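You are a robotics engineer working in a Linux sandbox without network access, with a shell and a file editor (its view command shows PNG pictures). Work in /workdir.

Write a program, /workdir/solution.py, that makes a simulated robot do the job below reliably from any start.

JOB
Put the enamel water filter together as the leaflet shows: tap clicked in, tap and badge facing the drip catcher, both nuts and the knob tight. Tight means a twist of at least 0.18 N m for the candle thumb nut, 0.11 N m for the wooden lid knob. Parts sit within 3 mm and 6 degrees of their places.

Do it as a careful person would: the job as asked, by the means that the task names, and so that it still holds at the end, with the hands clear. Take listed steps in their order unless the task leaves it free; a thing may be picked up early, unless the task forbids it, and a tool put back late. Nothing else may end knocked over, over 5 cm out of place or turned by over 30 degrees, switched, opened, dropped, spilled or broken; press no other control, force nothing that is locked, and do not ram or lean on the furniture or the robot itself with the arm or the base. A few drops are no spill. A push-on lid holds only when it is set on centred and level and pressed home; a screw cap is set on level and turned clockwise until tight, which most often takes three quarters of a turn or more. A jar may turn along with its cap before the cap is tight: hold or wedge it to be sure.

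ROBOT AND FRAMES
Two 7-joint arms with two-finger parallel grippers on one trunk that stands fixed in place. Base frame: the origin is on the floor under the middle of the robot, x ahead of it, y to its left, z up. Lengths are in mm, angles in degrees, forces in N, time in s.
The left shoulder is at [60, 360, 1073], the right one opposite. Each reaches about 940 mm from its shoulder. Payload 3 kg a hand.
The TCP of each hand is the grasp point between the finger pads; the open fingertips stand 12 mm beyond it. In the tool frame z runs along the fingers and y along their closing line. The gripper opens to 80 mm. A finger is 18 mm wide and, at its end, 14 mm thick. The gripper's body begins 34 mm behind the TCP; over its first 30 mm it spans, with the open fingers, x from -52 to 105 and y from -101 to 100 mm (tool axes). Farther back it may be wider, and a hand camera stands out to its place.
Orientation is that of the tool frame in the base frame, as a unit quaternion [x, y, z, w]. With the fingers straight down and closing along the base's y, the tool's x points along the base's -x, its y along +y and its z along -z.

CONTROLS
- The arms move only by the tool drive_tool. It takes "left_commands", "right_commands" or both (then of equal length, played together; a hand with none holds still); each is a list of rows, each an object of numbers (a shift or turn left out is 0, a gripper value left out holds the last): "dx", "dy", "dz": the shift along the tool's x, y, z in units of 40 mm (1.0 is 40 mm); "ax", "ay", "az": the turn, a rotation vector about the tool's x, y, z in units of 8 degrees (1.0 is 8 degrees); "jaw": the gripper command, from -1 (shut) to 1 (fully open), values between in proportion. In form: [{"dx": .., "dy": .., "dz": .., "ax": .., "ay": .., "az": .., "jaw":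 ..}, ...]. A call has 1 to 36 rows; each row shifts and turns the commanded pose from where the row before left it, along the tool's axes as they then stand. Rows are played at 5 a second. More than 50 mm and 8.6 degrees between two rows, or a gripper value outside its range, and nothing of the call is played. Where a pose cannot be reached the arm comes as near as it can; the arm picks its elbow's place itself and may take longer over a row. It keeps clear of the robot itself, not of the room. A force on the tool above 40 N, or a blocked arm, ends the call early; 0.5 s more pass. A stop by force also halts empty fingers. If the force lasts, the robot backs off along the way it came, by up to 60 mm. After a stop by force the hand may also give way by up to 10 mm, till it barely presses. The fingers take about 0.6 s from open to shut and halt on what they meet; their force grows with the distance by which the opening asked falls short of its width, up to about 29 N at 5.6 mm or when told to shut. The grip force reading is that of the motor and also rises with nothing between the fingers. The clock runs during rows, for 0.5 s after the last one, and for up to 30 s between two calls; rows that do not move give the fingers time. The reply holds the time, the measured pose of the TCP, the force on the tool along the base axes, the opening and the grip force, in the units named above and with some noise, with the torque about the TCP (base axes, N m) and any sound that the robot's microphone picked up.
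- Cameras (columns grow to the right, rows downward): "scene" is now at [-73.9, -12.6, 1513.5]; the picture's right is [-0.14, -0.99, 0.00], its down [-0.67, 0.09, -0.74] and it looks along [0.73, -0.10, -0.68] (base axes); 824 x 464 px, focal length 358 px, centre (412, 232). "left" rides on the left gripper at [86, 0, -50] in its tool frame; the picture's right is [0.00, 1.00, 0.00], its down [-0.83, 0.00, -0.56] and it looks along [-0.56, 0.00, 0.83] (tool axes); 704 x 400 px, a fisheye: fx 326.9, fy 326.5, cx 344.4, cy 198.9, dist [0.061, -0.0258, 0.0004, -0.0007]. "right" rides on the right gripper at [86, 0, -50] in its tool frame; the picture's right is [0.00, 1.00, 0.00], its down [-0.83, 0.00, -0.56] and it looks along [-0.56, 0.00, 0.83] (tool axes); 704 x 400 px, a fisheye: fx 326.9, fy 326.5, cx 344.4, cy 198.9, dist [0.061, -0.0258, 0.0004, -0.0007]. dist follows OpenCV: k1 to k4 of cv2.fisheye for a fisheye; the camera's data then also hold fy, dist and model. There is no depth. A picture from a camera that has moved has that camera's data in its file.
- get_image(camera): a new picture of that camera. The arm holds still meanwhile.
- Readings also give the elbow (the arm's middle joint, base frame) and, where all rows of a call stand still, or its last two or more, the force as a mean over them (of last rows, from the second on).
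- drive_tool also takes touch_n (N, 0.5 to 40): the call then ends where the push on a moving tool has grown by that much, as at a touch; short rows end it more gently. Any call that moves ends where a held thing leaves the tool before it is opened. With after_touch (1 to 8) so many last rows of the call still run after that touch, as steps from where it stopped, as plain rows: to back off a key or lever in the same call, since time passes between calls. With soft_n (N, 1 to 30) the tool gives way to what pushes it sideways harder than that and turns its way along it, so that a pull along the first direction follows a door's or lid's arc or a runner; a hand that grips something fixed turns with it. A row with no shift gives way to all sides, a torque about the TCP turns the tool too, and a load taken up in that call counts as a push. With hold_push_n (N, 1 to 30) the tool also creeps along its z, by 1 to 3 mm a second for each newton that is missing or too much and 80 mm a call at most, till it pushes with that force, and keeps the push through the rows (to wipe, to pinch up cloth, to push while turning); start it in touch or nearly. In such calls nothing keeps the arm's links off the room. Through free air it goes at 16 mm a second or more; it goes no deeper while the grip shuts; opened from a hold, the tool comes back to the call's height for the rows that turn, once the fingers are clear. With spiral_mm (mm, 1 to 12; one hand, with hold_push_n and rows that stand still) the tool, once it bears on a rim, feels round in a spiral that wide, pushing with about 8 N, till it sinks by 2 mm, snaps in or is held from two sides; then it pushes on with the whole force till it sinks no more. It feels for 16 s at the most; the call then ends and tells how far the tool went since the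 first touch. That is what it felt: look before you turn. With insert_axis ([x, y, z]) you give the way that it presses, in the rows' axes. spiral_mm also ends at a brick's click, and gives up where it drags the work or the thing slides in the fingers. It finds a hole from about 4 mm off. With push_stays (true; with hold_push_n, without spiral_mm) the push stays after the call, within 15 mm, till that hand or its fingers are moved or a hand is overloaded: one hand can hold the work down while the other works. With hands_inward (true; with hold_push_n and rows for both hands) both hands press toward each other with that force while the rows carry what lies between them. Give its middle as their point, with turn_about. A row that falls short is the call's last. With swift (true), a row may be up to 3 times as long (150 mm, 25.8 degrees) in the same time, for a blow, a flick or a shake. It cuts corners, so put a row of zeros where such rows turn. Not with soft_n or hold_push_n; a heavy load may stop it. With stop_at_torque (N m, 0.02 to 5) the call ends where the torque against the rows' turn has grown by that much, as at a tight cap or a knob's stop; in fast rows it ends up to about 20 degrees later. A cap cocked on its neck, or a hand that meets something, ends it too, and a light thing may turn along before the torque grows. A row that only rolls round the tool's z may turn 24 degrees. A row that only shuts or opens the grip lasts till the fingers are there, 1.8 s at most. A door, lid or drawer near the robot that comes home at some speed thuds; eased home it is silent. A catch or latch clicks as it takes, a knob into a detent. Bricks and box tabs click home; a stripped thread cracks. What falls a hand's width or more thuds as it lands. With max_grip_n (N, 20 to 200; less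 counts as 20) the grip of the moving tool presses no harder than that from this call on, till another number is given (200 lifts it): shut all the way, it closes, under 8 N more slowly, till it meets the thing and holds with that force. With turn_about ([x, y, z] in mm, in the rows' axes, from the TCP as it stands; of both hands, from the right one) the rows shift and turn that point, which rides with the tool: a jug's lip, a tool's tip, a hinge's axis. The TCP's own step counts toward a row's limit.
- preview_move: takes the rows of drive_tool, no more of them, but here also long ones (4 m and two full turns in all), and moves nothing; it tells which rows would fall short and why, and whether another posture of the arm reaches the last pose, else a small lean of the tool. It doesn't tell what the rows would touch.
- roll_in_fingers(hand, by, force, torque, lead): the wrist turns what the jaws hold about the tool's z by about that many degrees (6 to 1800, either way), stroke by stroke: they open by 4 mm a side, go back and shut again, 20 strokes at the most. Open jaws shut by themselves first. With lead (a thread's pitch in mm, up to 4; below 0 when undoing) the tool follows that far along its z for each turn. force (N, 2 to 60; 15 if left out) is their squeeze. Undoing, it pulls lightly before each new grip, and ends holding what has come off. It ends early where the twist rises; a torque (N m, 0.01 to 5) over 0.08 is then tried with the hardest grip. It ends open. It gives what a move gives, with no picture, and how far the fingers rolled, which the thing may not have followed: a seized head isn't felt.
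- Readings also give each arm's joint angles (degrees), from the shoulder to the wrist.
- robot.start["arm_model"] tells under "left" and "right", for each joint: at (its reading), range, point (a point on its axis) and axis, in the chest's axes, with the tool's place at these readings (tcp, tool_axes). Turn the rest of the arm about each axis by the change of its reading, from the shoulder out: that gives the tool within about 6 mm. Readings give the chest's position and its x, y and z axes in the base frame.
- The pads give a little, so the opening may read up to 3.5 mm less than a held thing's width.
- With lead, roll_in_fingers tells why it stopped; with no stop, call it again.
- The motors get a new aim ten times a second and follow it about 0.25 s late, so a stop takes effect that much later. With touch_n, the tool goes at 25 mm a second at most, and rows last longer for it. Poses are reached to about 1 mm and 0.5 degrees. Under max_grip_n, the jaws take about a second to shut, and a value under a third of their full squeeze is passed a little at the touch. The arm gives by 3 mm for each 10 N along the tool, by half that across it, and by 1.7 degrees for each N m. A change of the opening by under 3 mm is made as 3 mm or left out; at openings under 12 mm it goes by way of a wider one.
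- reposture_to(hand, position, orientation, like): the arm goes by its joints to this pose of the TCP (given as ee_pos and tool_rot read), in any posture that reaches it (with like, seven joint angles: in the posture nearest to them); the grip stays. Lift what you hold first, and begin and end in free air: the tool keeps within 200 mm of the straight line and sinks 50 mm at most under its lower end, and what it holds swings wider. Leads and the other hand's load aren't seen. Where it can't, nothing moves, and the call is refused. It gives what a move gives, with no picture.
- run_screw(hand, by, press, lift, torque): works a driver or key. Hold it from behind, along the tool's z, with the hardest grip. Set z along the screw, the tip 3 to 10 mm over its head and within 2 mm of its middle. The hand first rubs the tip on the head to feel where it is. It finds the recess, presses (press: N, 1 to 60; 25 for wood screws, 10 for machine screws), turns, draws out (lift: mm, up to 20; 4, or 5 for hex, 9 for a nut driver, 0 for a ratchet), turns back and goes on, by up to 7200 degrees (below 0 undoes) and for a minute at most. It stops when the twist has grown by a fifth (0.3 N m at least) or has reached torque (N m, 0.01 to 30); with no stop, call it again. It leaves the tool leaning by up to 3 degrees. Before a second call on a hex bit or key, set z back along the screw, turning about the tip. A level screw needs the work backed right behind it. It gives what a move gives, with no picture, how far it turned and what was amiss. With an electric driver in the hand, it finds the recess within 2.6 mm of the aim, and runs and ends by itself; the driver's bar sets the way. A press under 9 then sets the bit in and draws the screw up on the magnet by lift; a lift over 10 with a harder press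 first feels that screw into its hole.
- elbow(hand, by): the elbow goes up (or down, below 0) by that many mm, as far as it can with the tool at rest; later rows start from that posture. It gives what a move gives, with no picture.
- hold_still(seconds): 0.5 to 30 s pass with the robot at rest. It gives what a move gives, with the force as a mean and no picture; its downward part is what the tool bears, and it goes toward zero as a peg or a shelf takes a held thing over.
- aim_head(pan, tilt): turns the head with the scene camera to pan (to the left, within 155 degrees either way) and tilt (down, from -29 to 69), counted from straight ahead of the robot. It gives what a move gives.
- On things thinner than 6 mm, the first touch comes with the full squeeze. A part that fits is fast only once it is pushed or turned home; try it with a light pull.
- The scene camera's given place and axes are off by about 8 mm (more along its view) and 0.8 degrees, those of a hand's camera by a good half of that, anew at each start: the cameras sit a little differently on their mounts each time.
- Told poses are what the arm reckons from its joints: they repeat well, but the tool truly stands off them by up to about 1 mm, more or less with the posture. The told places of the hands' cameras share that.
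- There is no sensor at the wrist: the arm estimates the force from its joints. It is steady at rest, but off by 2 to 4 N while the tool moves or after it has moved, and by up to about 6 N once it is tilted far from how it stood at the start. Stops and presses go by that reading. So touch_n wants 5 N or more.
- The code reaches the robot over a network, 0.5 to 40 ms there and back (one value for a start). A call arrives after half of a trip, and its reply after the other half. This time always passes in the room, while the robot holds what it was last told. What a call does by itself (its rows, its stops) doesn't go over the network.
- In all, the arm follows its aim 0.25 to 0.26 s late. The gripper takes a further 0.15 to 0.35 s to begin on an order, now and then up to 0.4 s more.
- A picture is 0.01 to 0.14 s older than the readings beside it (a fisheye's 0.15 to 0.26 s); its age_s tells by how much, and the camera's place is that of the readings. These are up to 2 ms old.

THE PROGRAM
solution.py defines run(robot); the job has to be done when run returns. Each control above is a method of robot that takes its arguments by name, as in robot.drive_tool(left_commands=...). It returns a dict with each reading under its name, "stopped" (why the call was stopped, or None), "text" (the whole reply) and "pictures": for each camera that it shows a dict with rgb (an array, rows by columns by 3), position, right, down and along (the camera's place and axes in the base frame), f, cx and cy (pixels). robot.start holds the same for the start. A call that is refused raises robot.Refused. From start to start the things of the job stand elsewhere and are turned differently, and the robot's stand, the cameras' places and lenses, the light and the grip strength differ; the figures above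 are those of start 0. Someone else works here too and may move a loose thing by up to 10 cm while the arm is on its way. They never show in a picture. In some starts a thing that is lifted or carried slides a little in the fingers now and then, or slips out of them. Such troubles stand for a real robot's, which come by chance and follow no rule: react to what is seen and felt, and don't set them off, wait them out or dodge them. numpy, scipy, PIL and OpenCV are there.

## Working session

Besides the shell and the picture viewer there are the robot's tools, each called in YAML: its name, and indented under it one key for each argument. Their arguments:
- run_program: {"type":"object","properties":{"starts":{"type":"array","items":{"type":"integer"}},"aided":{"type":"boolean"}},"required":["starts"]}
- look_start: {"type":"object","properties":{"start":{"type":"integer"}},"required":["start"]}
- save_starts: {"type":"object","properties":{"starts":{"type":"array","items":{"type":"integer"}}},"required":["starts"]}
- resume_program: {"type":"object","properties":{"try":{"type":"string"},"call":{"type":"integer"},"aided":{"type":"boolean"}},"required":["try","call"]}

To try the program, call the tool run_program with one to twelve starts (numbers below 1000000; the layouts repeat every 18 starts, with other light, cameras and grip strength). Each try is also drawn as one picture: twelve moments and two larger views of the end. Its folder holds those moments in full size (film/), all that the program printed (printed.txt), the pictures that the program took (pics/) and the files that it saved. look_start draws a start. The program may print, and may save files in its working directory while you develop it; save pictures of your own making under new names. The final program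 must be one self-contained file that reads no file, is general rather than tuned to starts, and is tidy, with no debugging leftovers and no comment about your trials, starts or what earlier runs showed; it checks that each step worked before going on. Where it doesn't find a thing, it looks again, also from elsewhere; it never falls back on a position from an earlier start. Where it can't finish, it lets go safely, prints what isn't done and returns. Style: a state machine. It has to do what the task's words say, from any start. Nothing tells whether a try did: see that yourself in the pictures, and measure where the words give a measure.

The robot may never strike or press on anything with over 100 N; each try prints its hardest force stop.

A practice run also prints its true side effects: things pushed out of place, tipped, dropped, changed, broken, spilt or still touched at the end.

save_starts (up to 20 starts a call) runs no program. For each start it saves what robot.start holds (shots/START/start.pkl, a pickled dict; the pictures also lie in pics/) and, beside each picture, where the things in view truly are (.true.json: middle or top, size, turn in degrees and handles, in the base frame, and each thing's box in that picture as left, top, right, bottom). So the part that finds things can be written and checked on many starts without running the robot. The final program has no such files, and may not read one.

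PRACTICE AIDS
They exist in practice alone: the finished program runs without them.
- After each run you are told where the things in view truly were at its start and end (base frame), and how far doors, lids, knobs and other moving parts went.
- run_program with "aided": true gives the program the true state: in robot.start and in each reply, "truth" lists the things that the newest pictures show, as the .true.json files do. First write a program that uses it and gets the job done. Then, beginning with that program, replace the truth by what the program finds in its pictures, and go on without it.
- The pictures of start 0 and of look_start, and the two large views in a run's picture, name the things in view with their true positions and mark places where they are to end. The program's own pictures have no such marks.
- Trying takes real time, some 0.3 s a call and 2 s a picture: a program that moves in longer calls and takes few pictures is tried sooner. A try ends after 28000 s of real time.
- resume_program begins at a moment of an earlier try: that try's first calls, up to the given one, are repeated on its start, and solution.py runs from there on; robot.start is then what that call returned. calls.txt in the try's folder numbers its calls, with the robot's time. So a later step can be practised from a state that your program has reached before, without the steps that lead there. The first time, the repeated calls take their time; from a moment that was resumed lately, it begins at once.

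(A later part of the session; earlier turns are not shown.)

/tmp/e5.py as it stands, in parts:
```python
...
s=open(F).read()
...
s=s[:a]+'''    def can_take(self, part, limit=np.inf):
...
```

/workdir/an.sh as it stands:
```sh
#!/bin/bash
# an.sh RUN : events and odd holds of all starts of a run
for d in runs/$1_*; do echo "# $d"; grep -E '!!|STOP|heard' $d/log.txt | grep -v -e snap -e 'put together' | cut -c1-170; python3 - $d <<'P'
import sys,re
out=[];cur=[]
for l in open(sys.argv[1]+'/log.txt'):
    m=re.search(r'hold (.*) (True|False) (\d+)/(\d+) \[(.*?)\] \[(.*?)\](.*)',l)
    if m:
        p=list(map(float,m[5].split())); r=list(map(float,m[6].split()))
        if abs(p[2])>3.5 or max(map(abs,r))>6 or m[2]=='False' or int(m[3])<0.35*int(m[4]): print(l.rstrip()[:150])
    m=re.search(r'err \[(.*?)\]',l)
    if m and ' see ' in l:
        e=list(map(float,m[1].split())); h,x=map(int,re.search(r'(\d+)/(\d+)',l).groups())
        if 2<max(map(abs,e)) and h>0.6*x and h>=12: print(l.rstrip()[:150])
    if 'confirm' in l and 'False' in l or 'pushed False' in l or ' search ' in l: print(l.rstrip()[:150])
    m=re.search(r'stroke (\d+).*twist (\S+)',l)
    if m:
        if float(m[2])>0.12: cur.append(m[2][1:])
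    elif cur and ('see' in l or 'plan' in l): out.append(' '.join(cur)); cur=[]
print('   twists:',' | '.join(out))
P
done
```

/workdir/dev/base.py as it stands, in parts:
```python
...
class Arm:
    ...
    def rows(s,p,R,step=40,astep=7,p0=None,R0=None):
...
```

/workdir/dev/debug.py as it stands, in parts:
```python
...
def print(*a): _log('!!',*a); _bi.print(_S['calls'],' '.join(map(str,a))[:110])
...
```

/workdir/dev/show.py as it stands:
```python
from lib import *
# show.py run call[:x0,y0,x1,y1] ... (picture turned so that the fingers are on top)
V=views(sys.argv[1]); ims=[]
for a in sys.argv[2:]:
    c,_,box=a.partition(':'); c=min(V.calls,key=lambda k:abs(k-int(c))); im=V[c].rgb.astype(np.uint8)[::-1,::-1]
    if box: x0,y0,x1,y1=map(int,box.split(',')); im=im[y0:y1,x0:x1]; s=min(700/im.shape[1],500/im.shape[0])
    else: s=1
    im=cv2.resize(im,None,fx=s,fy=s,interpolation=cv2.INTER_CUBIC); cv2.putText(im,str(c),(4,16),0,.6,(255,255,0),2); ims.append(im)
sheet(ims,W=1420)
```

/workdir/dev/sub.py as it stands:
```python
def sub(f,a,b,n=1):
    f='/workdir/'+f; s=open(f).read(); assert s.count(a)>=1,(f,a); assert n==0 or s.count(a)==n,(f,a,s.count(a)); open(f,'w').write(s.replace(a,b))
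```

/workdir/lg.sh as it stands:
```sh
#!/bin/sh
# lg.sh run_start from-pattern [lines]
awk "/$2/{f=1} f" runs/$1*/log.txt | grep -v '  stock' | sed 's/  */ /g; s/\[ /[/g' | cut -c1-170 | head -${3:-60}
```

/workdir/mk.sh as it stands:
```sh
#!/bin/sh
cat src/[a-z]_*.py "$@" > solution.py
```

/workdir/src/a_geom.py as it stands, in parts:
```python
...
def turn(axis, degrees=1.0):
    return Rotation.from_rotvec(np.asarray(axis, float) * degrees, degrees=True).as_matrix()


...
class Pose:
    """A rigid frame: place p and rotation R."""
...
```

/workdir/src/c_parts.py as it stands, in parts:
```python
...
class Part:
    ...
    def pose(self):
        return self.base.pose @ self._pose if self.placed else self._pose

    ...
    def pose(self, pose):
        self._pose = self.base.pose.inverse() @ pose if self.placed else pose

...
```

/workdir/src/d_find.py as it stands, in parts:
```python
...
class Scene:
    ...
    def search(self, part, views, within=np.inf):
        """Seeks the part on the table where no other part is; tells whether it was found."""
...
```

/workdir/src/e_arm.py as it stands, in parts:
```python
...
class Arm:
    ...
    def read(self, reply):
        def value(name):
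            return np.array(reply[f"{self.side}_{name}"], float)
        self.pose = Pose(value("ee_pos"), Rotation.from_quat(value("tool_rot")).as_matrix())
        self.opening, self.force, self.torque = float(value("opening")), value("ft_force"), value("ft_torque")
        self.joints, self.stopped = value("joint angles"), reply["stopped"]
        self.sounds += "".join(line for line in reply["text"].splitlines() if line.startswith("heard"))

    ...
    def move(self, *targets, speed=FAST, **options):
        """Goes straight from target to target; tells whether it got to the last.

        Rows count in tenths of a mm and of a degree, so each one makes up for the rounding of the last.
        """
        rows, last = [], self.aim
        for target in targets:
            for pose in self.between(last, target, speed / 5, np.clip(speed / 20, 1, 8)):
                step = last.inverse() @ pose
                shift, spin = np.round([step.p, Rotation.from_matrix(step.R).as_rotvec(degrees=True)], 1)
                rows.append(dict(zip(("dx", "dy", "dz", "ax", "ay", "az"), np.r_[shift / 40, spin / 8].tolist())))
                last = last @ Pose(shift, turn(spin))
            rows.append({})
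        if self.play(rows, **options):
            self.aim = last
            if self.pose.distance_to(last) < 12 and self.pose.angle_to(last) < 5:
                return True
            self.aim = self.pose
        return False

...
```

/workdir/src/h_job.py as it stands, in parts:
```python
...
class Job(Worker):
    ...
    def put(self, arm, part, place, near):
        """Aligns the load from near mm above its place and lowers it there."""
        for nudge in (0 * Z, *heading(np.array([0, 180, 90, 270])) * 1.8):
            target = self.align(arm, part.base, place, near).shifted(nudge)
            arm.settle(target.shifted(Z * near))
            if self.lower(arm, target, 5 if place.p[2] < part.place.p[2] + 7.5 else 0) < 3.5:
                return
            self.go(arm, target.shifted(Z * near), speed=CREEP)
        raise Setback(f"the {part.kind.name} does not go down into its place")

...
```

```bash
cd /workdir; cat > /tmp/ed3.py <<'P'
import sys
sys.path.insert(0,'/workdir/dev')
from sub import sub
sub('src/e_arm.py','''Rows count in tenths of a mm and of a degree, so each one makes up for the rounding of the last.''','''Rows count in tenths of a mm, so each one makes up for the rounding of the one before.''')
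sub('src/e_arm.py','''                shift, spin = np.round([step.p, Rotation.from_matrix(step.R).as_rotvec(degrees=True)], 1)
                rows.append(dict(zip(("dx", "dy", "dz", "ax", "ay", "az"), np.r_[shift / 40, spin / 8].tolist())))
                last = last @ Pose(shift, turn(spin))
''','''                shift, spin = step.p.round(1), Rotation.from_matrix(step.R).as_rotvec(degrees=True)
                rows.append(dict(zip(("dx", "dy", "dz", "ax", "ay", "az"), np.r_[shift / 40, spin / 8].tolist())))
                last = Pose(last(shift), pose.R)
''')
sub('src/h_job.py','''np.array([0, 180, 90, 270])) * 1.8)''','''np.array([180, 0, 270, 90, 45, 225, 135, 315])) * 1.6)''')
P
python3 /tmp/ed3.py; ./mk.sh; python3 dev/unused.py; cd dev; (python3 dry.py 0 > /tmp/dry0.txt 2>&1 &); timeout 570 python3 dry.py 3 > /tmp/dry3.txt 2>&1; cat /tmp/dry0.txt /tmp/dry3.txt | cut -c1-260
```

```text
[] 1977
15 0 OK  10.0 21s relay thumb nut [ 578. -168.]; relay candle seal [ 740. -276.]; relay candle seal [ 650. -276.]; relay drip catcher [596. 246.]
0 0 OK  -80.0 14s relay candle seal [614. 318.]; relay filter candle [ 668. -456.]
10 0 OK  -80.0 14s relay candle seal [596. 408.]; relay candle seal [ 704. -384.]; relay thumb nut [ 776. -510.]
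16 0 OK  -50.0 14s relay thumb nut [ 596. -492.]; relay drip catcher [596. 318.]
17 0 OK  -30.0 16s relay lid knob [ 740. -438.]; relay thumb nut [578. 156.]; relay candle seal [ 650. -474.]
2 0 OK  -40.0 22s relay thumb nut [596. 408.]; relay thumb nut [ 758. -330.]; relay candle seal [ 686. -258.]; relay filter candle [ 794. -420.]; relay lid knob [ 722. -294.]
6 0 OK  -40.0 14s relay lid knob [ 776. -474.]
1 0 OK  20.0 24s relay thumb nut [ 578. -240.]; relay candle seal [ 596. -474.]; relay filter candle [578. 210.]; relay lid knob [ 794. -330.]
3 0 OK  -30.0 9s 
4 0 OK  -110.0 13s relay thumb nut [ 722. -294.]; relay thumb nut [ 722. -330.]
5 0 OK  -10.0 22s relay filter candle [ 794. -384.]; relay candle seal [ 614. -438.]; relay candle seal [ 578. -258.]; relay thumb nut [ 794. -366.]
7 0 OK  20.0 19s relay thumb nut [578. 210.]; relay filter candle [ 596. -186.]
8 0 OK  -50.0 12s relay lid knob [ 596. -420.]; relay candle seal [596. 462.]
9 0 OK  -40.0 18s relay candle seal [ 578. -222.]; relay candle seal [ 704. -348.]; relay thumb nut [ 722. -366.]
11 0 OK  -50.0 14s relay candle seal [614. 480.]; relay candle seal [ 596. -510.]
12 0 OK  10.0 16s relay thumb nut [ 596. -222.]; relay candle seal [578. 246.]; relay drip catcher [650. 336.]
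13 0 OK  -70.0 11s relay thumb nut [ 596. -312.]
14 0 OK  -30.0 11s 
15 3 BAD 10.0 13s relay thumb nut [ 578. -168.]; relay candle seal [ 740. -276.]; relay candle seal [ 650. -276.]; relay drip catcher [596. 246.]; mover top chamber [ 916. -125.]->[899. -44.]; relay top chamber FAILED; place_chamber: no hand can take the top c
0 3 OK  -80.0 17s mover candle seal [595. -37.]->[547. -55.]; relay candle seal [614. 318.]; mover tank [853. 143.]->[889. 145.]; relay filter candle [ 668. -456.]; mover thumb nut [ 608. -241.]->[ 643. -207.]; relay thumb nut [ 596. -330.]
10 3 OK  -80.0 15s relay candle seal [596. 408.]; relay candle seal [ 704. -384.]; mover tank [826. 149.]->[754. 178.]; mover top chamber [ 879. -331.]->[ 833. -355.]; mover filter candle [ 679. -487.]->[ 613. -418.]; relay thumb nut [ 776. -510.]
16 3 OK  -50.0 16s relay thumb nut [ 596. -492.]; relay drip catcher [596. 318.]; mover tank [806. 170.]->[769. 166.]; mover candle seal [ 685. -328.]->[ 711. -418.]; mover filter candle [ 667. -388.]->[ 673. -291.]
17 3 OK  -30.0 19s relay lid knob [ 740. -438.]; relay thumb nut [578. 156.]; relay candle seal [ 650. -474.]; mover stand [839.  36.]->[774.  56.]; mover drip catcher [640. 255.]->[676. 304.]; relay drip catcher [632. 246.]; mover candle seal [ 568. -435.]->[
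2 3 OK  -40.0 22s relay thumb nut [596. 408.]; mover thumb nut [ 718. -118.]->[ 677. -133.]; relay thumb nut [ 740. -330.]; relay candle seal [ 686. -240.]; mover drip catcher [563. 249.]->[601. 247.]; mover candle seal [ 632. -358.]->[ 617. -321.]; relay filt
6 3 OK  -40.0 15s relay lid knob [ 776. -474.]; mover tank [865. 210.]->[896. 206.]; mover top chamber [ 850. -284.]->[ 808. -303.]; mover thumb nut [ 693. -387.]->[ 660. -368.]
1 3 OK  30.0 29s relay thumb nut [ 578. -240.]; mover candle seal [583. -61.]->[572.  -7.]; relay candle seal [ 596. -474.]; mover stand [769.  41.]->[811.  31.]; mover drip catcher [574. 310.]->[600. 252.]; relay filter candle [596. 228.]; relay thumb nut [ 5
3 3 OK  -30.0 9s mover top chamber [ 886. -240.]->[ 875. -308.]; mover thumb nut [ 619. -171.]->[ 601. -210.]; mover lid [799. 433.]->[893. 410.]
4 3 OK  -110.0 15s relay thumb nut [ 722. -294.]; mover drip catcher [625.  61.]->[689.  71.]; relay drip catcher [596. 498.]; mover tank [876. 120.]->[898.  89.]; relay thumb nut [ 722. -330.]; mover lid [722. 355.]->[752. 356.]
5 3 OK  -10.0 23s relay filter candle [ 794. -384.]; relay candle seal [ 614. -438.]; relay candle seal [ 578. -258.]; mover drip catcher [608. 270.]->[606. 232.]; relay thumb nut [ 794. -366.]; mover thumb nut [ 617. -340.]->[ 571. -323.]; mover lid [801. 549
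7 3 OK  20.0 20s mover thumb nut [628.   8.]->[599. -25.]; relay thumb nut [578. 210.]; mover tank [839. 280.]->[782. 282.]; relay filter candle [ 596. -186.]; mover filter candle [ 648. -346.]->[ 567. -363.]
8 3 OK  -50.0 14s relay lid knob [ 596. -420.]; relay candle seal [596. 462.]; mover stand [839. -13.]->[772.   6.]; mover drip catcher [606. 187.]->[583. 256.]; mover tank [774. 247.]->[691. 214.]
9 3 OK  -40.0 18s relay candle seal [ 578. -222.]; relay candle seal [ 704. -348.]; mover thumb nut [ 688. -184.]->[ 733. -247.]; relay thumb nut [ 722. -366.]; mover lid [715. 551.]->[798. 517.]; mover lid knob [ 633. -294.]->[ 699. -354.]
11 3 OK  -50.0 14s mover candle seal [590.   3.]->[652.  -2.]; relay candle seal [614. 480.]; relay candle seal [ 596. -510.]; mover stand [816. -42.]->[758. -18.]; mover lid knob [ 606. -293.]->[ 603. -239.]
12 3 OK  10.0 18s relay thumb nut [ 596. -222.]; relay candle seal [578. 246.]; relay drip catcher [650. 336.]; mover top chamber [ 914. -175.]->[899. -86.]; mover candle seal [ 780. -349.]->[ 798. -313.]; mover filter candle [ 715. -144.]->[ 688. -128.]
13 3 OK  -70.0 12s relay thumb nut [ 596. -312.]; mover top chamber [ 809. -301.]->[ 747. -300.]; mover candle seal [624.  90.]->[621. 136.]; mover lid [820. 420.]->[784. 401.]
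14 3 OK  -30.0 20s mover top chamber [ 794. -270.]->[ 767. -311.]; mover filter candle [ 651. -171.]->[ 695. -171.]; relay filter candle [632. 192.]; mover filter candle [ 790. -429.]->[ 787. -515.]
```

```bash
cd /workdir; ./mk.sh dev/debug.py
```

```text
(no output)
```

run_program:
  starts: [76,73,74,92,96,98,101,106]
  aided: true

```text
start 76: the program ran to its end; ended at 1769 s after 1090 calls; force stops 0; side effects: none; picture: runs/054_start76/film.png
truly, at the start (base frame, mm): oak filter stand middle [776.0, -110.0, 767.0], turned -90.0 degrees; drip catcher middle [625.0, 61.0, 741.0], turned 67.0 degrees; enamel tank middle [876.0, 120.0, 790.0], turned -103.0 degrees; enamel top chamber middle [875.0, -346.0, 790.0], turned -160.0 degrees; candle seal middle [596.0, -253.0, 735.0], turned 95.0 degrees; filter candle middle [655.0, -370.0, 766.0], turned -133.0 degrees; candle seal middle [841.0, -493.0, 735.0], turned -144.0 degrees; filter candle middle [691.0, -502.0, 766.0], turned 140.0 degrees; enamel lid middle [722.0, 355.0, 755.0], turned -79.0 degrees; push-in tap middle [607.0, 177.0, 772.0], turned -112.0 degrees; candle thumb nut middle [591.0, -189.0, 737.0], turned 30.0 degrees; candle thumb nut middle [573.0, -468.0, 737.0], turned -126.0 degrees; wooden lid knob middle [613.0, -611.0, 741.0], turned -79.0 degrees; tap rest middle [600.0, 180.0, 742.0], turned -112.0 degrees
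truly, at the end (base frame, mm): oak filter stand middle [664.0, -110.0, 767.0], turned -91.0 degrees; drip catcher middle [560.0, -111.0, 755.0], turned 89.0 degrees; enamel tank middle [708.0, -111.0, 856.0], turned -91.0 degrees; enamel top chamber middle [707.0, -110.0, 966.0], turned -89.0 degrees; enamel lid middle [708.0, -109.0, 1044.0], turned -133.0 degrees; push-in tap middle [590.0, -110.0, 837.0], turned -91.0 degrees; wooden lid knob middle [708.0, -109.0, 1070.0], turned 1.0 degrees; bean packet middle [728.0, 640.0, 750.0], turned -6.0 degrees
truly, parts that move: yellow mailer right inner wall turns from 90 (shut) to 0 (open) degrees: 0 at the start, 0 to 0 on the way, 0 at the end
1090 The water filter is put together.

start 73: the program ran to its end; ended at 1904 s after 1158 calls; force stops 0; side effects: none; picture: runs/054_start73/film.png
truly, at the start (base frame, mm): oak filter stand middle [769.0, 41.0, 767.0], turned -87.0 degrees; drip catcher middle [574.0, 310.0, 741.0], turned -89.0 degrees; enamel tank middle [818.0, 308.0, 790.0], turned -106.0 degrees; enamel top chamber middle [833.0, -172.0, 790.0], turned -92.0 degrees; candle seal middle [583.0, -61.0, 735.0], turned 13.0 degrees; filter candle middle [738.0, -372.0, 766.0], turned -11.0 degrees; candle seal middle [674.0, -234.0, 735.0], turned -14.0 degrees; filter candle middle [627.0, -134.0, 766.0], turned -55.0 degrees; enamel lid middle [745.0, 581.0, 755.0], turned 152.0 degrees; push-in tap middle [615.0, 412.0, 772.0], turned -104.0 degrees; candle thumb nut middle [585.0, 23.0, 737.0], turned -75.0 degrees; candle thumb nut middle [635.0, -373.0, 737.0], turned 100.0 degrees; wooden lid knob middle [866.0, -330.0, 741.0], turned 96.0 degrees; tap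 rest middle [607.0, 414.0, 742.0], turned -104.0 degrees
truly, at the end (base frame, mm): oak filter stand middle [664.0, 12.0, 767.0], turned -84.0 degrees; drip catcher middle [561.0, 2.0, 755.0], turned -84.0 degrees; enamel tank middle [708.0, 17.0, 856.0], turned -86.0 degrees; enamel top chamber middle [706.0, 17.0, 966.0], turned -84.0 degrees; enamel lid middle [706.0, 17.0, 1044.0], turned 66.0 degrees; push-in tap middle [590.0, 9.0, 837.0], turned -86.0 degrees; wooden lid knob middle [706.0, 17.0, 1070.0], turned -111.0 degrees; tap rest middle [607.0, 414.0, 742.0], turned -104.0 degrees
truly, parts that move: yellow mailer right inner wall turns from 90 (shut) to 0 (open) degrees: 0 at the start, 0 to 0 on the way, 0 at the end
1158 The water filter is put together.

start 74: the program ran to its end; ended at 958 s after 690 calls; force stops 0; side effects: none; picture: runs/054_start74/film.png
truly, at the start (base frame, mm): oak filter stand middle [791.0, 102.0, 767.0], turned -86.0 degrees; drip catcher middle [563.0, 249.0, 741.0], turned -82.0 degrees; enamel tank middle [886.0, 333.0, 790.0], turned -86.0 degrees; enamel top chamber middle [929.0, -167.0, 790.0], turned -32.0 degrees; candle seal middle [552.0, -81.0, 735.0], turned -156.0 degrees; filter candle middle [931.0, -332.0, 766.0], turned -50.0 degrees; candle seal middle [632.0, -358.0, 735.0], turned -169.0 degrees; filter candle middle [575.0, -230.0, 766.0], turned -107.0 degrees; enamel lid middle [827.0, 582.0, 755.0], turned 94.0 degrees; push-in tap middle [721.0, 326.0, 772.0], turned -127.0 degrees; candle thumb nut middle [591.0, 131.0, 737.0], turned 1.0 degrees; candle thumb nut middle [718.0, -118.0, 737.0], turned 2.0 degrees; wooden lid knob middle [774.0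, -216.0, 741.0], turned -166.0 degrees
truly, at the end (base frame, mm): oak filter stand middle [663.0, -36.0, 767.0], turned -89.0 degrees; drip catcher middle [559.0, -36.0, 755.0], turned -89.0 degrees; enamel tank middle [705.0, -34.0, 856.0], turned -88.0 degrees; enamel top chamber middle [705.0, -35.0, 969.0], turned -86.0 degrees; candle seal middle [687.0, -258.0, 735.0], turned -52.0 degrees; filter candle middle [931.0, -332.0, 766.0], turned -50.0 degrees; candle seal middle [632.0, -358.0, 735.0], turned -169.0 degrees; filter candle middle [575.0, -230.0, 766.0], turned -107.0 degrees; enamel lid middle [827.0, 582.0, 755.0], turned 94.0 degrees; push-in tap middle [587.0, -38.0, 837.0], turned -88.0 degrees; candle thumb nut middle [596.0, 408.0, 737.0], turned -59.0 degrees; candle thumb nut middle [758.0, -330.0, 737.0], turned 91.0 degrees; wooden lid knob middle [774.0, -216.0, 741.0], turned -166.0 degrees; tap rest middle [714.0, 331.0, 742.0], turned -127.0 degrees
309 place_chamber: the top chamber does not show in its place
385 take_stock: cannot find the top chamber
461 take_stock: cannot find the top chamber
537 take_stock: cannot find the top chamber
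613 take_stock: cannot find the top chamber
689 take_stock: cannot find the top chamber
690 Not done: top chamber, lid, filter candle, filter candle, lid knob, thumb nut, thumb nut, candle seal, candle

start 92: the program ran to its end; ended at 1928 s after 1196 calls; force stops 0; side effects: none; picture: runs/054_start92/film.png
truly, at the start (base frame, mm): oak filter stand middle [791.0, 102.0, 767.0], turned -86.0 degrees; drip catcher middle [563.0, 249.0, 741.0], turned -82.0 degrees; enamel tank middle [886.0, 333.0, 790.0], turned -86.0 degrees; enamel top chamber middle [929.0, -167.0, 790.0], turned -32.0 degrees; candle seal middle [552.0, -81.0, 735.0], turned -156.0 degrees; filter candle middle [931.0, -332.0, 766.0], turned -50.0 degrees; candle seal middle [632.0, -358.0, 735.0], turned -169.0 degrees; filter candle middle [575.0, -230.0, 766.0], turned -107.0 degrees; enamel lid middle [827.0, 582.0, 755.0], turned 94.0 degrees; push-in tap middle [721.0, 326.0, 772.0], turned -127.0 degrees; candle thumb nut middle [591.0, 131.0, 737.0], turned 1.0 degrees; candle thumb nut middle [718.0, -118.0, 737.0], turned 2.0 degrees; wooden lid knob middle [774.0, -216.0, 741.0], turned -166.0 degrees; tap rest middle [714.0, 331.0, 742.0], turned -127.0 degrees
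truly, at the end (base frame, mm): oak filter stand middle [664.0, -37.0, 767.0], turned -89.0 degrees; drip catcher middle [560.0, -38.0, 755.0], turned -89.0 degrees; enamel tank middle [708.0, -36.0, 856.0], turned -88.0 degrees; enamel top chamber middle [709.0, -36.0, 966.0], turned -90.0 degrees; enamel lid middle [707.0, -37.0, 1044.0], turned 30.0 degrees; push-in tap middle [590.0, -40.0, 837.0], turned -88.0 degrees; wooden lid knob middle [707.0, -37.0, 1070.0], turned -154.0 degrees; tap rest middle [714.0, 331.0, 742.0], turned -127.0 degrees
945 place_lid: the lid is no longer in the fingers
1196 The water filter is put together.

start 96: the program ran to its end; ended at 993 s after 659 calls; force stops 0; side effects: none; picture: runs/054_start96/film.png
truly, at the start (base frame, mm): oak filter stand middle [740.0, -28.0, 767.0], turned -88.0 degrees; drip catcher middle [601.0, 232.0, 741.0], turned -86.0 degrees; enamel tank middle [865.0, 210.0, 790.0], turned -83.0 degrees; enamel top chamber middle [850.0, -284.0, 790.0], turned -152.0 degrees; candle seal middle [653.0, -296.0, 735.0], turned -96.0 degrees; filter candle middle [587.0, -467.0, 766.0], turned -152.0 degrees; candle seal middle [582.0, -176.0, 735.0], turned -58.0 degrees; filter candle middle [644.0, -238.0, 766.0], turned -172.0 degrees; enamel lid middle [728.0, 513.0, 755.0], turned 140.0 degrees; push-in tap middle [690.0, 333.0, 772.0], turned -59.0 degrees; candle thumb nut middle [573.0, -238.0, 737.0], turned -45.0 degrees; candle thumb nut middle [693.0, -387.0, 737.0], turned -96.0 degrees; wooden lid knob middle [561.0, -66.0, 741.0], turned 89.0 degrees; tap rest middle [684.0, 329.0, 742.0], turned -59.0 degrees
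truly, at the end (base frame, mm): oak filter stand middle [664.0, -40.0, 767.0], turned -90.0 degrees; drip catcher middle [560.0, -41.0, 755.0], turned -90.0 degrees; enamel tank middle [706.0, -39.0, 856.0], turned -89.0 degrees; enamel top chamber middle [850.0, -284.0, 790.0], turned -152.0 degrees; candle seal middle [653.0, -296.0, 735.0], turned -96.0 degrees; filter candle middle [587.0, -467.0, 766.0], turned -152.0 degrees; candle seal middle [582.0, -176.0, 735.0], turned -58.0 degrees; filter candle middle [644.0, -238.0, 766.0], turned -172.0 degrees; enamel lid middle [728.0, 513.0, 755.0], turned 140.0 degrees; push-in tap middle [588.0, -41.0, 837.0], turned -89.0 degrees; candle thumb nut middle [573.0, -238.0, 737.0], turned -45.0 degrees; candle thumb nut middle [693.0, -387.0, 737.0], turned -96.0 degrees; wooden lid knob middle [776.0, -472.0, 741.0], turned 179.0 degrees; tap rest middle [684.0, 329.0, 742.0], turned -59.0 degrees; bean packet middle [728.0, 740.0, 750.0], turned -6.0 degrees
truly, parts that move: yellow mailer right inner wall turns from 90 (shut) to 0 (open) degrees: 0 at the start, 0 to 0 on the way, 0 at the end
205 fit_tap: the tap does not show in its socket
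296 take_stock: cannot find the tap
387 take_stock: cannot find the tap
478 take_stock: cannot find the tap
568 take_stock: cannot find the tap
658 take_stock: cannot find the tap
659 Not done: top chamber, lid, filter candle, filter candle, lid knob, thumb nut, thumb nut, candle seal, candle

start 98: the program ran to its end; ended at 1765 s after 1096 calls; force stops 0; side effects: none; picture: runs/054_start98/film.png
truly, at the start (base frame, mm): oak filter stand middle [839.0, -13.0, 767.0], turned -89.0 degrees; drip catcher middle [606.0, 187.0, 741.0], turned 172.0 degrees; enamel tank middle [774.0, 247.0, 790.0], turned -88.0 degrees; enamel top chamber middle [823.0, -265.0, 790.0], turned 14.0 degrees; candle seal middle [612.0, 67.0, 735.0], turned 45.0 degrees; filter candle middle [575.0, -214.0, 766.0], turned -79.0 degrees; candle seal middle [677.0, -346.0, 735.0], turned -164.0 degrees; filter candle middle [762.0, -420.0, 766.0], turned 123.0 degrees; enamel lid middle [795.0, 502.0, 755.0], turned 156.0 degrees; push-in tap middle [615.0, 327.0, 772.0], turned -55.0 degrees; candle thumb nut middle [570.0, -293.0, 737.0], turned 125.0 degrees; candle thumb nut middle [774.0, -519.0, 737.0], turned -26.0 degrees; wooden lid knob middle [612.0, -123.0, 741.0], turned -91.0 degrees; tap rest middle [609.0, 322.0, 742.0], turned -55.0 degrees
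truly, at the end (base frame, mm): oak filter stand middle [666.0, -49.0, 767.0], turned -90.0 degrees; drip catcher middle [562.0, -49.0, 755.0], turned 90.0 degrees; enamel tank middle [709.0, -48.0, 856.0], turned -90.0 degrees; enamel top chamber middle [708.0, -49.0, 966.0], turned -89.0 degrees; enamel lid middle [709.0, -50.0, 1044.0], turned 121.0 degrees; push-in tap middle [591.0, -48.0, 837.0], turned -90.0 degrees; wooden lid knob middle [709.0, -50.0, 1070.0], turned -51.0 degrees; tap rest middle [609.0, 322.0, 742.0], turned -55.0 degrees; bean packet middle [728.0, 740.0, 750.0], turned -6.0 degrees
truly, parts that move: yellow mailer right inner wall turns from 90 (shut) to 0 (open) degrees: 0 at the start, 0 to 0 on the way, 0 at the end
1096 The water filter is put together.

start 101: the program ran to its end; ended at 1880 s after 1147 calls; force stops 0; side effects: none; picture: runs/054_start101/film.png
truly, at the start (base frame, mm): oak filter stand middle [816.0, -42.0, 767.0], turned -96.0 degrees; drip catcher middle [648.0, 145.0, 741.0], turned -170.0 degrees; enamel tank middle [844.0, 239.0, 790.0], turned -81.0 degrees; enamel top chamber middle [849.0, -312.0, 790.0], turned -128.0 degrees; candle seal middle [590.0, 3.0, 735.0], turned 174.0 degrees; filter candle middle [669.0, -394.0, 766.0], turned 65.0 degrees; candle seal middle [625.0, -135.0, 735.0], turned 73.0 degrees; filter candle middle [729.0, -510.0, 766.0], turned 52.0 degrees; enamel lid middle [810.0, 511.0, 755.0], turned -9.0 degrees; push-in tap middle [603.0, 341.0, 772.0], turned -112.0 degrees; candle thumb nut middle [694.0, -284.0, 737.0], turned 0.0 degrees; candle thumb nut middle [592.0, -208.0, 737.0], turned -1.0 degrees; wooden lid knob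 middle [606.0, -293.0, 741.0], turned -63.0 degrees; tap rest middle [595.0, 344.0, 742.0], turned -112.0 degrees
truly, at the end (base frame, mm): oak filter stand middle [665.0, -51.0, 767.0], turned -90.0 degrees; drip catcher middle [561.0, -51.0, 755.0], turned -90.0 degrees; enamel tank middle [709.0, -51.0, 856.0], turned -91.0 degrees; enamel top chamber middle [708.0, -51.0, 966.0], turned -89.0 degrees; enamel lid middle [708.0, -51.0, 1044.0], turned -45.0 degrees; push-in tap middle [591.0, -50.0, 837.0], turned -91.0 degrees; wooden lid knob middle [708.0, -51.0, 1070.0], turned 26.0 degrees; tap rest middle [595.0, 344.0, 742.0], turned -112.0 degrees; bean packet middle [728.0, 740.0, 750.0], turned -6.0 degrees
truly, parts that move: yellow mailer right inner wall turns from 90 (shut) to 0 (open) degrees: 0 at the start, 0 to 0 on the way, 0 at the end
915 place_lid: the lid is no longer in the fingers
1147 The water filter is put together.

start 106: the program ran to its end; ended at 1749 s after 1039 calls; force stops 0; side effects: none; picture: runs/054_start106/film.png
truly, at the start (base frame, mm): oak filter stand middle [825.0, -84.0, 767.0], turned -76.0 degrees; drip catcher middle [589.0, 19.0, 741.0], turned -20.0 degrees; enamel tank middle [806.0, 170.0, 790.0], turned -3.0 degrees; enamel top chamber middle [818.0, -327.0, 790.0], turned -95.0 degrees; candle seal middle [602.0, -203.0, 735.0], turned -101.0 degrees; filter candle middle [704.0, -554.0, 766.0], turned -76.0 degrees; candle seal middle [685.0, -328.0, 735.0], turned -78.0 degrees; filter candle middle [667.0, -388.0, 766.0], turned -93.0 degrees; enamel lid middle [746.0, 415.0, 755.0], turned 87.0 degrees; push-in tap middle [606.0, 199.0, 772.0], turned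 -126.0 degrees; candle thumb nut middle [769.0, -453.0, 737.0], turned 86.0 degrees; candle thumb nut middle [624.0, -104.0, 737.0], turned -171.0 degrees; wooden lid knob middle [614.0, -265.0, 741.0], turned -21.0 degrees; tap rest middle [600.0, 203.0, 742.0], turned -126.0 degrees
truly, at the end (base frame, mm): oak filter stand middle [664.0, -49.0, 767.0], turned -96.0 degrees; drip catcher middle [561.0, -37.0, 755.0], turned 84.0 degrees; enamel tank middle [707.0, -53.0, 856.0], turned -96.0 degrees; enamel top chamber middle [705.0, -54.0, 966.0], turned -96.0 degrees; enamel lid middle [705.0, -53.0, 1044.0], turned 49.0 degrees; push-in tap middle [590.0, -41.0, 837.0], turned -96.0 degrees; wooden lid knob middle [705.0, -53.0, 1070.0], turned -15.0 degrees; bean packet middle [728.0, 640.0, 750.0], turned -6.0 degrees
truly, parts that move: yellow mailer right inner wall turns from 90 (shut) to 0 (open) degrees: 0 at the start, 0 to 0 on the way, 0 at the end
1039 The water filter is put together.
```

```bash
cd /workdir; ./lg.sh 054_start74 '== place_chamber' 45; echo; ./lg.sh 054_start96 '== fit_tap' 30; ./an.sh 054 | grep -v "take_stock: cannot"
```

```text
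 276 431 == place_chamber
 276 431 plan top chamber 5.8 right [846. -164. 839.] yaw 88 lean 30 -> [661. 35. 1015.] yaw 32 lean 30
 282 441 see top chamber 68/84 [928.6 -166.1 730.1] err [-0.4 0.9 0.1] yaw 0.1
 286 448 see top chamber 18/20 [928.7 -165.5 729.9] err [-0.3 1.5 -0.1] yaw 0.1
 292 455 hold top chamber True 19/21 [0.8 -0.3 3.4] [-1.5 -2.2 -0.1] err [-0.2 3. -4. ] yaw -0.9 tilt 1
 296 464 hold top chamber True 21/21 [2.4 0.4 7. ] [-2.2 -2. 0. ] err [3. 2. -4.3] yaw -1.6 tilt 2
 296 464 see tank 7/7 [706.7 -34.2 796.3] err [-0.3 0.8 0.3] yaw 1.2
 301 473 lowered to 1.9 above [659.5 34.9 1024.2] F [-0.8 0.3 -5.2] open 4.2
 309 482 see top chamber 41/80 [704.4 -37.3 908.5] tilt 3.3 err [0.8 0.8 -0.6] yaw -1.6 tilt 6
 309 482 !! place_chamber: the top chamber does not show in its place
 309 482 == recover
 309 482 == take_stock
 385 579 !! take_stock: cannot find the top chamber
 385 579 == recover
 385 579 == take_stock
 461 673 !! take_stock: cannot find the top chamber
 461 673 == recover
 461 673 == take_stock
 537 768 !! take_stock: cannot find the top chamber
 537 768 == recover
 537 768 == take_stock
 613 862 !! take_stock: cannot find the top chamber
 613 862 == recover
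 613 862 == take_stock
 689 955 !! take_stock: cannot find the top chamber
 690 958 !! Not done: top chamber, lid, filter candle, filter candle, lid knob, thumb nut, thumb nut, candle seal, candle seal
 690 958 end; cpu 69 s

 151 247 == fit_tap
 151 247 plan tap 2.9 left [680. 327. 774.] yaw 31 lean 20 -> [537. -44. 840.] yaw 1 lean 20
 156 254 see tap 59/79 [690.7 332.7 729. ] err [0.7 -0.3 -1. ] yaw -1.3
 165 272 plan tank 3.5 right [785. -60. 905.] yaw 76 lean 30 -> [785. -60. 905.] yaw 76 lean 30
 170 279 see tank 67/92 [704.5 -39.9 796.2] err [-0.5 0.1 0.2] yaw -0.6
 179 292 aim [573.3 -42.3 839.3] socket [-0. 0.9 -0.3] err [-0.5 -0.9 0. ] yaw 0.4 err [-0.1 -0.2 0.1] yaw 0.2
 192 312 heard: snap
 196 316 pushed True [577. -42.8 838.2] [-5.9 2.4 -4.7]
 205 330 see stand 128/141 [663.7 -40. 729.7] err [-0.3 -0. -0.3] yaw 0.2
 205 330 see tank 69/71 [705.1 -38.8 795.9] tilt 0.2 err [-0.7 0.2 -0.1] yaw 0.3
 205 330 confirm tank True
 205 330 see tap 40/103 [588.3 -42.1 796.8] err [0.3 -1.1 1.8] yaw -2.5
 205 330 !! fit_tap: the tap does not show in its socket
 205 330 == recover
 205 330 == take_stock
 236 371 yaw top chamber True -61.9 err [0.2 -0.5 0. ] yaw 0.1
 265 414 yaw top chamber True -61.6 err [0.1 -0.2 0. ] yaw 0.4
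 296 459 yaw top chamber True -61.7 err [-0. -0.2 0. ] yaw 0.3
 296 459 !! take_stock: cannot find the tap
 296 459 == recover
 296 459 == take_stock
 326 502 yaw top chamber True -62.0 err [-0.1 -0.4 0. ] yaw 0.0
 355 545 yaw top chamber True -61.9 err [-0. -0.3 0. ] yaw 0.1
 387 591 yaw top chamber True -61.7 err [-0.1 -0.4 0. ] yaw 0.3
 387 591 !! take_stock: cannot find the tap
 387 591 == recover
 387 591 == take_stock
 417 634 yaw top chamber True -62.0 err [0. -0.4 0. ] yaw 0.0
 446 679 yaw top chamber True -61.7 err [0. -0.2 0. ] yaw 0.3
 478 724 yaw top chamber True -61.6 err [0. -0.6 0. ] yaw 0.4
# runs/054_start101
 336  553     heard: thud
 915 1527     STOP stopped in row 5 (left hand): the held thing left the tool; the commanded pose is now the measured one
 915 1527 !! place_lid: the lid is no longer in the fingers
 168  295     search filter candle False [ 728.8 -511.   730. ] err [-0.2 -1.   0. ]
   twists: .19 .15 .14 .24 .36 | .14 .19 .35 | .16 .30
# runs/054_start106
 167  296     search filter candle False [ 703.4 -554.6  730. ] err [-0.6 -0.6  0. ]
 217  373     see tap 66/102 [590.8 -43.8 796.1]  err [ 2.8 -0.8  1.1] yaw -0.0
   twists: .21 .31 | .23 .40 | .13 .16 .17 .26
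# runs/054_start73
 347  569     hold filter candle False 9/59 [ 0.2  0.  -0.1] [-0.1  0.2 -0.3] err [ 0.2 -0.3 -0.2]
   twists: .17 .25 .50 | .14 .25 .25 | .18 .32
# runs/054_start74
 309  482 !! place_chamber: the top chamber does not show in its place
 690  958 !! Not done: top chamber, lid, filter candle, filter candle, lid knob, thumb nut, thumb nut, candle seal, candle seal
 113  205     search stand False [791.5 101.7 730. ] err [94.5  3.7  0. ] yaw 0.4
 113  205     search stand False [791.5 101.7 730. ] err [94.5  3.7  0. ] yaw 0.4
 116  207     search stand False [791.5 101.7 730. ] err [94.5  3.7  0. ] yaw 0.4
 116  207     search stand False [791.5 101.7 730. ] err [94.5  3.7  0. ] yaw 0.4
 119  210     search stand True [697.   98.3 730. ] err [-0.   0.3  0. ] yaw -0.3
 199  322     hold tank True 70/87 [-0.7 -0.4 12.8] [ 0.7  2.3 -1. ] err [-0.4  0.5  0.2] yaw 0.6 tilt 2
 202  325     hold tank True 83/102 [ 0.5 -0.3 12.2] [ 0.6  1.8 -0.3] err [0.3 0.2 1.3] yaw -0.8
 208  329     hold tank True 86/103 [ 0.1 -0.3 12.4] [ 0.6  2.  -0.6] err [0.1 0.6 1. ] yaw -0.5
 296  464     hold top chamber True 21/21 [2.4 0.4 7. ] [-2.2 -2.   0. ] err [ 3.   2.  -4.3] yaw -1.6 tilt 2
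   twists: 
# runs/054_start76
  81  151     search candle seal False [ 596.5 -253.3  730. ] err [ 0.5 -0.3  0. ]
 693 1124     hold thumb nut True 3/42 [-0.3 -0.  -0.6] [-0.  -0.  -0.2] err [ 0.2 -0.3 -0.1]
   twists: .21 .32 | .24 .34 | .13 .19 .23
# runs/054_start92
 945 1548     heard: thud
 945 1548     STOP stopped in row 6 (left hand): the held thing left the tool; the commanded pose is now the measured one
 945 1548 !! place_lid: the lid is no longer in the fingers
  88  165     search candle seal True [ 597.4 -159.8  730. ] err [-1.6  0.2  0. ]
 222  374     search lid False [826.4 582.9 730. ] err [-0.6  0.9  0.5]
1033 1667     hold lid knob True 3/38 [-0.3  0.   1. ] [ 0.1 -0.   0.3] err [ 0.  -0.1 -0.1]
   twists: .30 | .21 .16 .36 | .20 .15 .27
# runs/054_start96
 205  330 !! fit_tap: the tap does not show in its socket
 659  993 !! Not done: top chamber, lid, filter candle, filter candle, lid knob, thumb nut, thumb nut, candle seal, candle seal, tap
  39   81     see lid knob 47/48 [558.9 -66.4 730.3]  err [-2.1 -0.4  0.3]
   twists: 
# runs/054_start98
   twists: .16 .24 .33 | .20 .41 | .17 .33
```

```bash
cd /workdir/dev; python3 show.py 054_start74 292 296 309; cp ../pics/o.png ../pics/o74.png; python3 show.py 054_start96 205 205:250,100,450,300; cp ../pics/o.png ../pics/o96.png; ls ../runs/054_start74/film; cat lib.py
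```

```text
00_0s.png
01_34s.png
02_87s.png
03_130s.png
04_166s.png
05_237s.png
06_298s.png
07_417s.png
08_516s.png
09_709s.png
10_832s.png
11_958s.png
import glob,json,os,sys,pickle
for f in sorted(glob.glob('/workdir/src/[a-f]_*.py')): exec(compile(open(f).read(),f,'exec'))
from PIL import Image
CAMR=np.array([[0,1,0],[-0.8274,0,-0.5616],[-0.5616,0,0.8274]]).T
def loadview(p,lens,opening=80,tool=None):
    c=json.load(open(p.replace('.png','.json'))); c['rgb']=np.array(Image.open(p).convert('RGB'))
    if tool is None:
        u,_,vt=np.linalg.svd(np.array([c[k] for k in ("right","down","along")])); R=(u@vt).T@CAMR.T; tool=Pose(c['position']-R@[86,0,-50],R)
    v=View(c,lens,tool,opening); v.name=p
    return v
def draw(v,items,sc=3,crop=True,pad=25,screens=()):
    im=cv2.resize(v.rgb.astype(np.uint8),None,fx=sc,fy=sc,interpolation=cv2.INTER_CUBIC); allp=[]
    for shape,pose in items:
        pts,_,_=shape.contour(pose.inverse()(v.pose.p)); pts=pose(pts); pts=pts[v.sees(pts,screens)]
        if not len(pts): continue
        px=v.project(pts); allp.append(px)
        for p in px: cv2.circle(im,tuple(np.round(((p+.5)*sc-.5)*16).astype(int)),18,(255,255,0),-1,cv2.LINE_AA,4)
    if crop and allp:
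        a=np.vstack(allp); lo=np.maximum(a.min(0)-pad,0).astype(int)*sc; hi=(a.max(0)+pad).astype(int)*sc
        im=im[lo[1]:hi[1],lo[0]:hi[0]]
    return im[::-1,::-1]
def sheet(ims,out='/workdir/pics/o.png',W=2000):
    x=y=h=0;pos=[]
    for c in ims:
        if x+c.shape[1]>W and x: x=0;y+=h+4;h=0
        pos.append((x,y));x+=c.shape[1]+4;h=max(h,c.shape[0])
    S=np.zeros((y+h,max(p[0]+c.shape[1] for p,c in zip(pos,ims)),3),np.uint8)
    for p,c in zip(pos,ims):S[p[1]:p[1]+c.shape[0],p[0]:p[0]+c.shape[1]]=c
    Image.fromarray(S).save(out)
np.set_printoptions(suppress=True,precision=2,linewidth=170)
def views(run):
    """{call: View} of a debug run"""
    d=glob.glob('/workdir/runs/%s*'%run)[0]; out={}; M=[]
    with open(d+'/views.pkl','rb') as f:
        while True:
            try: M.append(pickle.load(f))
            except EOFError: break
    P=[p for p in sorted(glob.glob(d+'/pics/*.png'),key=lambda p:int(os.path.basename(p).split('_')[0])) if '/000_' not in p and 'scene' not in p]
    assert len(P)==len(M),(len(P),len(M))
    class L(dict):
        def __missing__(s,c):
            k=[m['call'] for m in M].index(c); m=M[k]; lens=Lens(); lens.mount,lens.gains=m['mount'],m['gains']
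            v=loadview(P[k],lens,m['opening'],Pose(m['p'],m['R'])); v.side=m['side']; v.truth=m['truth']; s[c]=v; return v
    out=L(); out.calls=[m['call'] for m in M]; return out
def tpose(v,name,kind,k=0):
    t=[t for t in v.truth if t['name'].startswith(name)][k]
    return Pose.level(np.array(t['centre'])-Z*(42 if kind is TAP else kind.height/2),t['yaw']+90)
```

View /workdir/pics/o74.png

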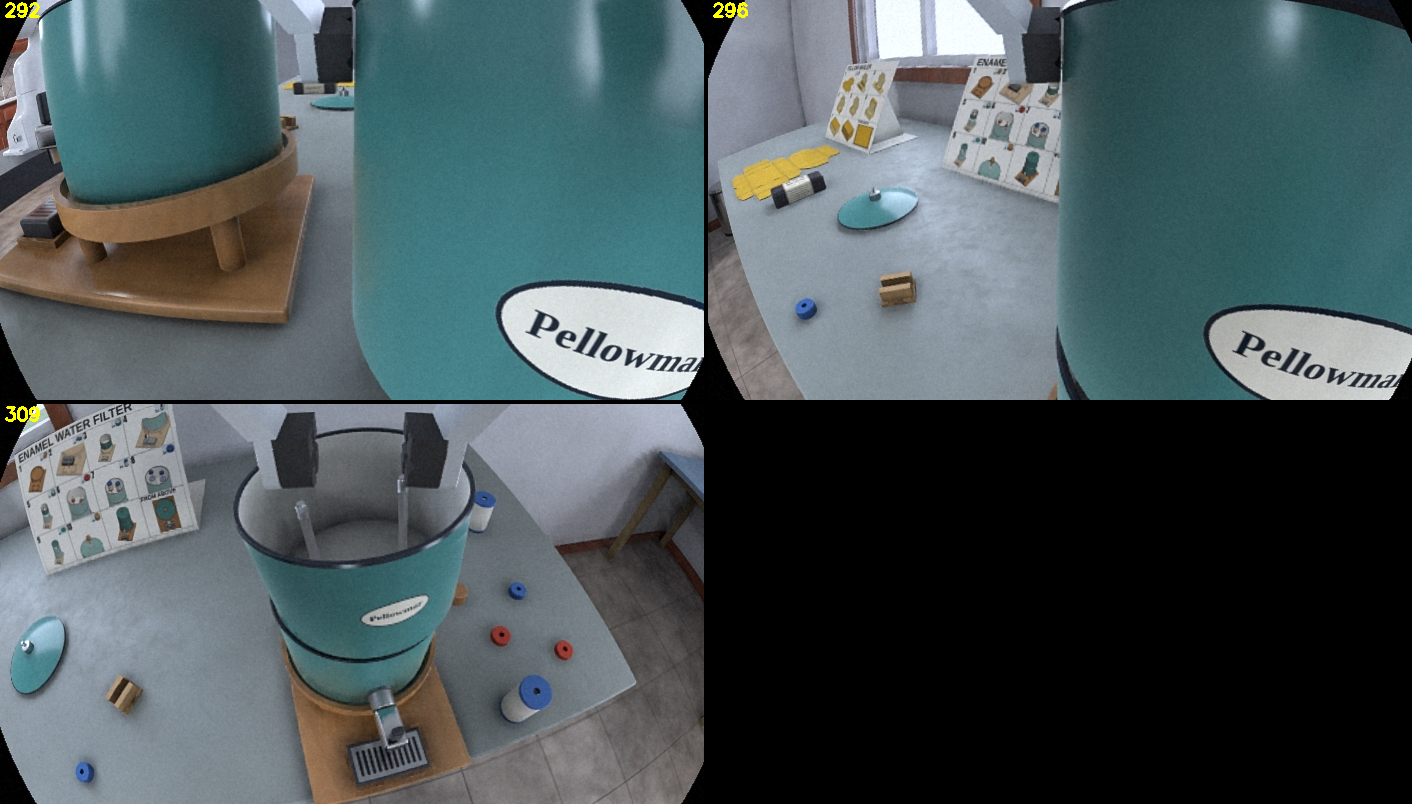

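View /workdir/pics/o96.png

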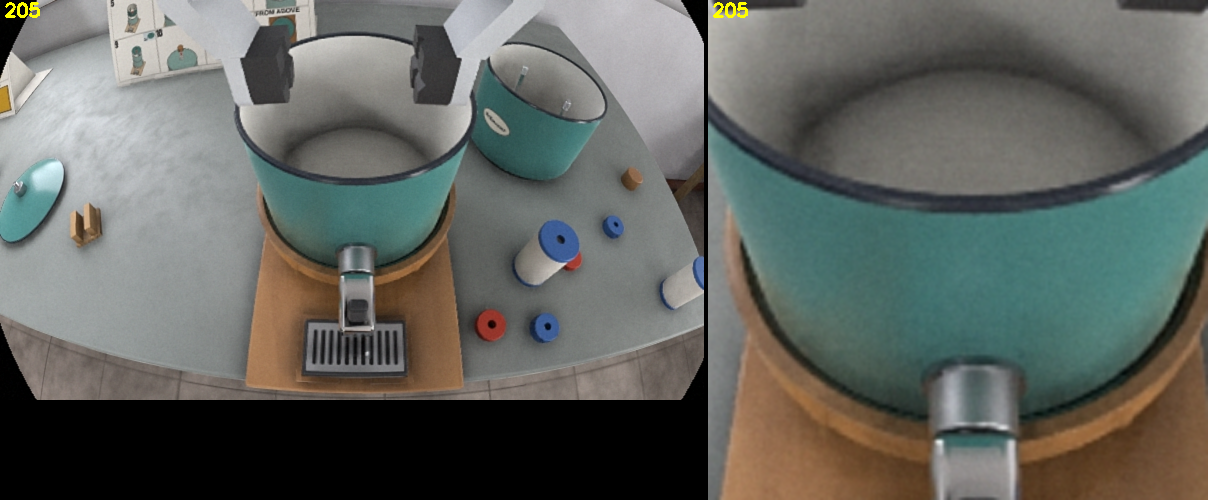

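```bash
cd /workdir; python3 - <<'P'
import glob,re
for d in sorted(glob.glob('runs/04[5-9]_*')+glob.glob('runs/05*')):
    try: L=open(d+'/log.txt').read().splitlines()
    except: continue
    plan=h=s=None
    for l in L:
        l=re.sub(r'\s+',' ',l).replace('[ ','[')
        m=re.search(r'plan (tank|top chamber) (\S+) (\w+) .* yaw (\S+) lean (\d+) -> \[(.*?)\]',l)
        if m: plan=m
        elif ' plan ' in l: plan=None
        if plan and ' hold ' in l: h=re.search(r'(\d+/\d+) (\[.*?\]) (\[.*?\]) ?(.*)',l)
        if plan and ' see ' in l: s=re.search(r'(\d+/\d+) .*(err.*)',l)
        m=re.search(r'lowered to (\S+)',l)
        if m and plan and h and s and plan[5]!='0': print(d[5:].ljust(13),plan[1][:4],plan[2],'L'+plan[5],'|',h[1],h[2],h[4],'| base',s[1],s[2][:22],'| low',m[1])
P
grep -h -A1 "confirm tank" runs/04[5-9]_*/log.txt runs/05*/log.txt | grep "see tap" | awk '{print $5}' | tr '\n' ' '; echo; grep -h "turn tank" runs/05[14]*/log.txt | awk '{print $7}' | tr '\n' ' '
```

```text
045_start12   top  6.7 L15 | 43/54 [0.1 0.1 0.8] err [-0.1 0.7 -0.9] yaw 0.5 | base 15/18 err [-1. 0.3 0.1] yaw  | low -0.4
045_start15   top  4.8 L30 | 0/20 [-0.4 0. 0.8] err [1. -3.3 6.6] yaw -0.2 tilt 4 | base 0/9 err [-0.8 -0.4 0. ] ya | low 12.8
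045_start15   top  4.8 L30 | 12/12 [-0.3 0.3 0.9] err [1.3 0.3 1. ] yaw -0.0 tilt 4 | base 0/0 err [-0.8 -0.4 0. ] ya | low 0.0
051_start74   top  4.9 L15 | 53/72 [0.2 0.1 -1. ] err [-0. -0.2 1.2] yaw -0.7 tilt 1 | base 22/25 err [-0.3 0.1 0.3] yaw | low 0.2
051_start87   top  4.9 L30 | 22/22 [-0.3 -0.1 -0.1] err [-1.6 0.9 0.6] yaw -1.0 tilt 1 | base 9/10 err [-1.5 1.1 0. ] yaw | low 0.6
054_start74   top  5.8 L30 | 21/21 [2.4 0.4 7. ] err [3. 2. -4.3] yaw -1.6 tilt 2 | base 7/7 err [-0.3 0.8 0.3] yaw | low 1.9
054_start92   top  5.8 L30 | 22/22 [0.2 0.3 2.7] err [0.5 0.7 -2. ] yaw 0.3 tilt 1 | base 9/9 err [-0.7 -0.7 0. ] ya | low -0.9
66/102 65/89 59/103 68/102 59/103 53/101 50/102 44/103 66/103 64/101 62/89 57/101 59/101 51/102 60/89 56/102 72/103 61/103 64/101 69/102 54/103 69/103 65/101 66/102 82/102 50/102 50/89 52/103 40/103 66/102 
76/101 84/100 63/101 62/88 81/101 50/101 62/100 62/102 61/101 72/103 82/103 78/103 74/100 55/100 46/100 80/103 63/101 58/87 65/87 47/87 59/87 52/87 59/87 54/87 57/101 71/101 65/102 62/102 71/103 70/101 62/102 64/86 63/86 64/98 66/98 82/100 73/98 75/100 75/101 81/101 69/103 61/101 77/103 71/101 73/100 73/100 76/101 72/101 57/101 88/103 66/101 67/101 69/101 56/102 80/101 84/102 70/101 77/102 58/87 67/87 59/87 65/87 55/87 62/102 72/101 62/101 48/103 74/103 60/87 64/88 61/87 76/101 70/101 61/87 72/101 64/101 52/100 64/100 69/99 76/102 
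```

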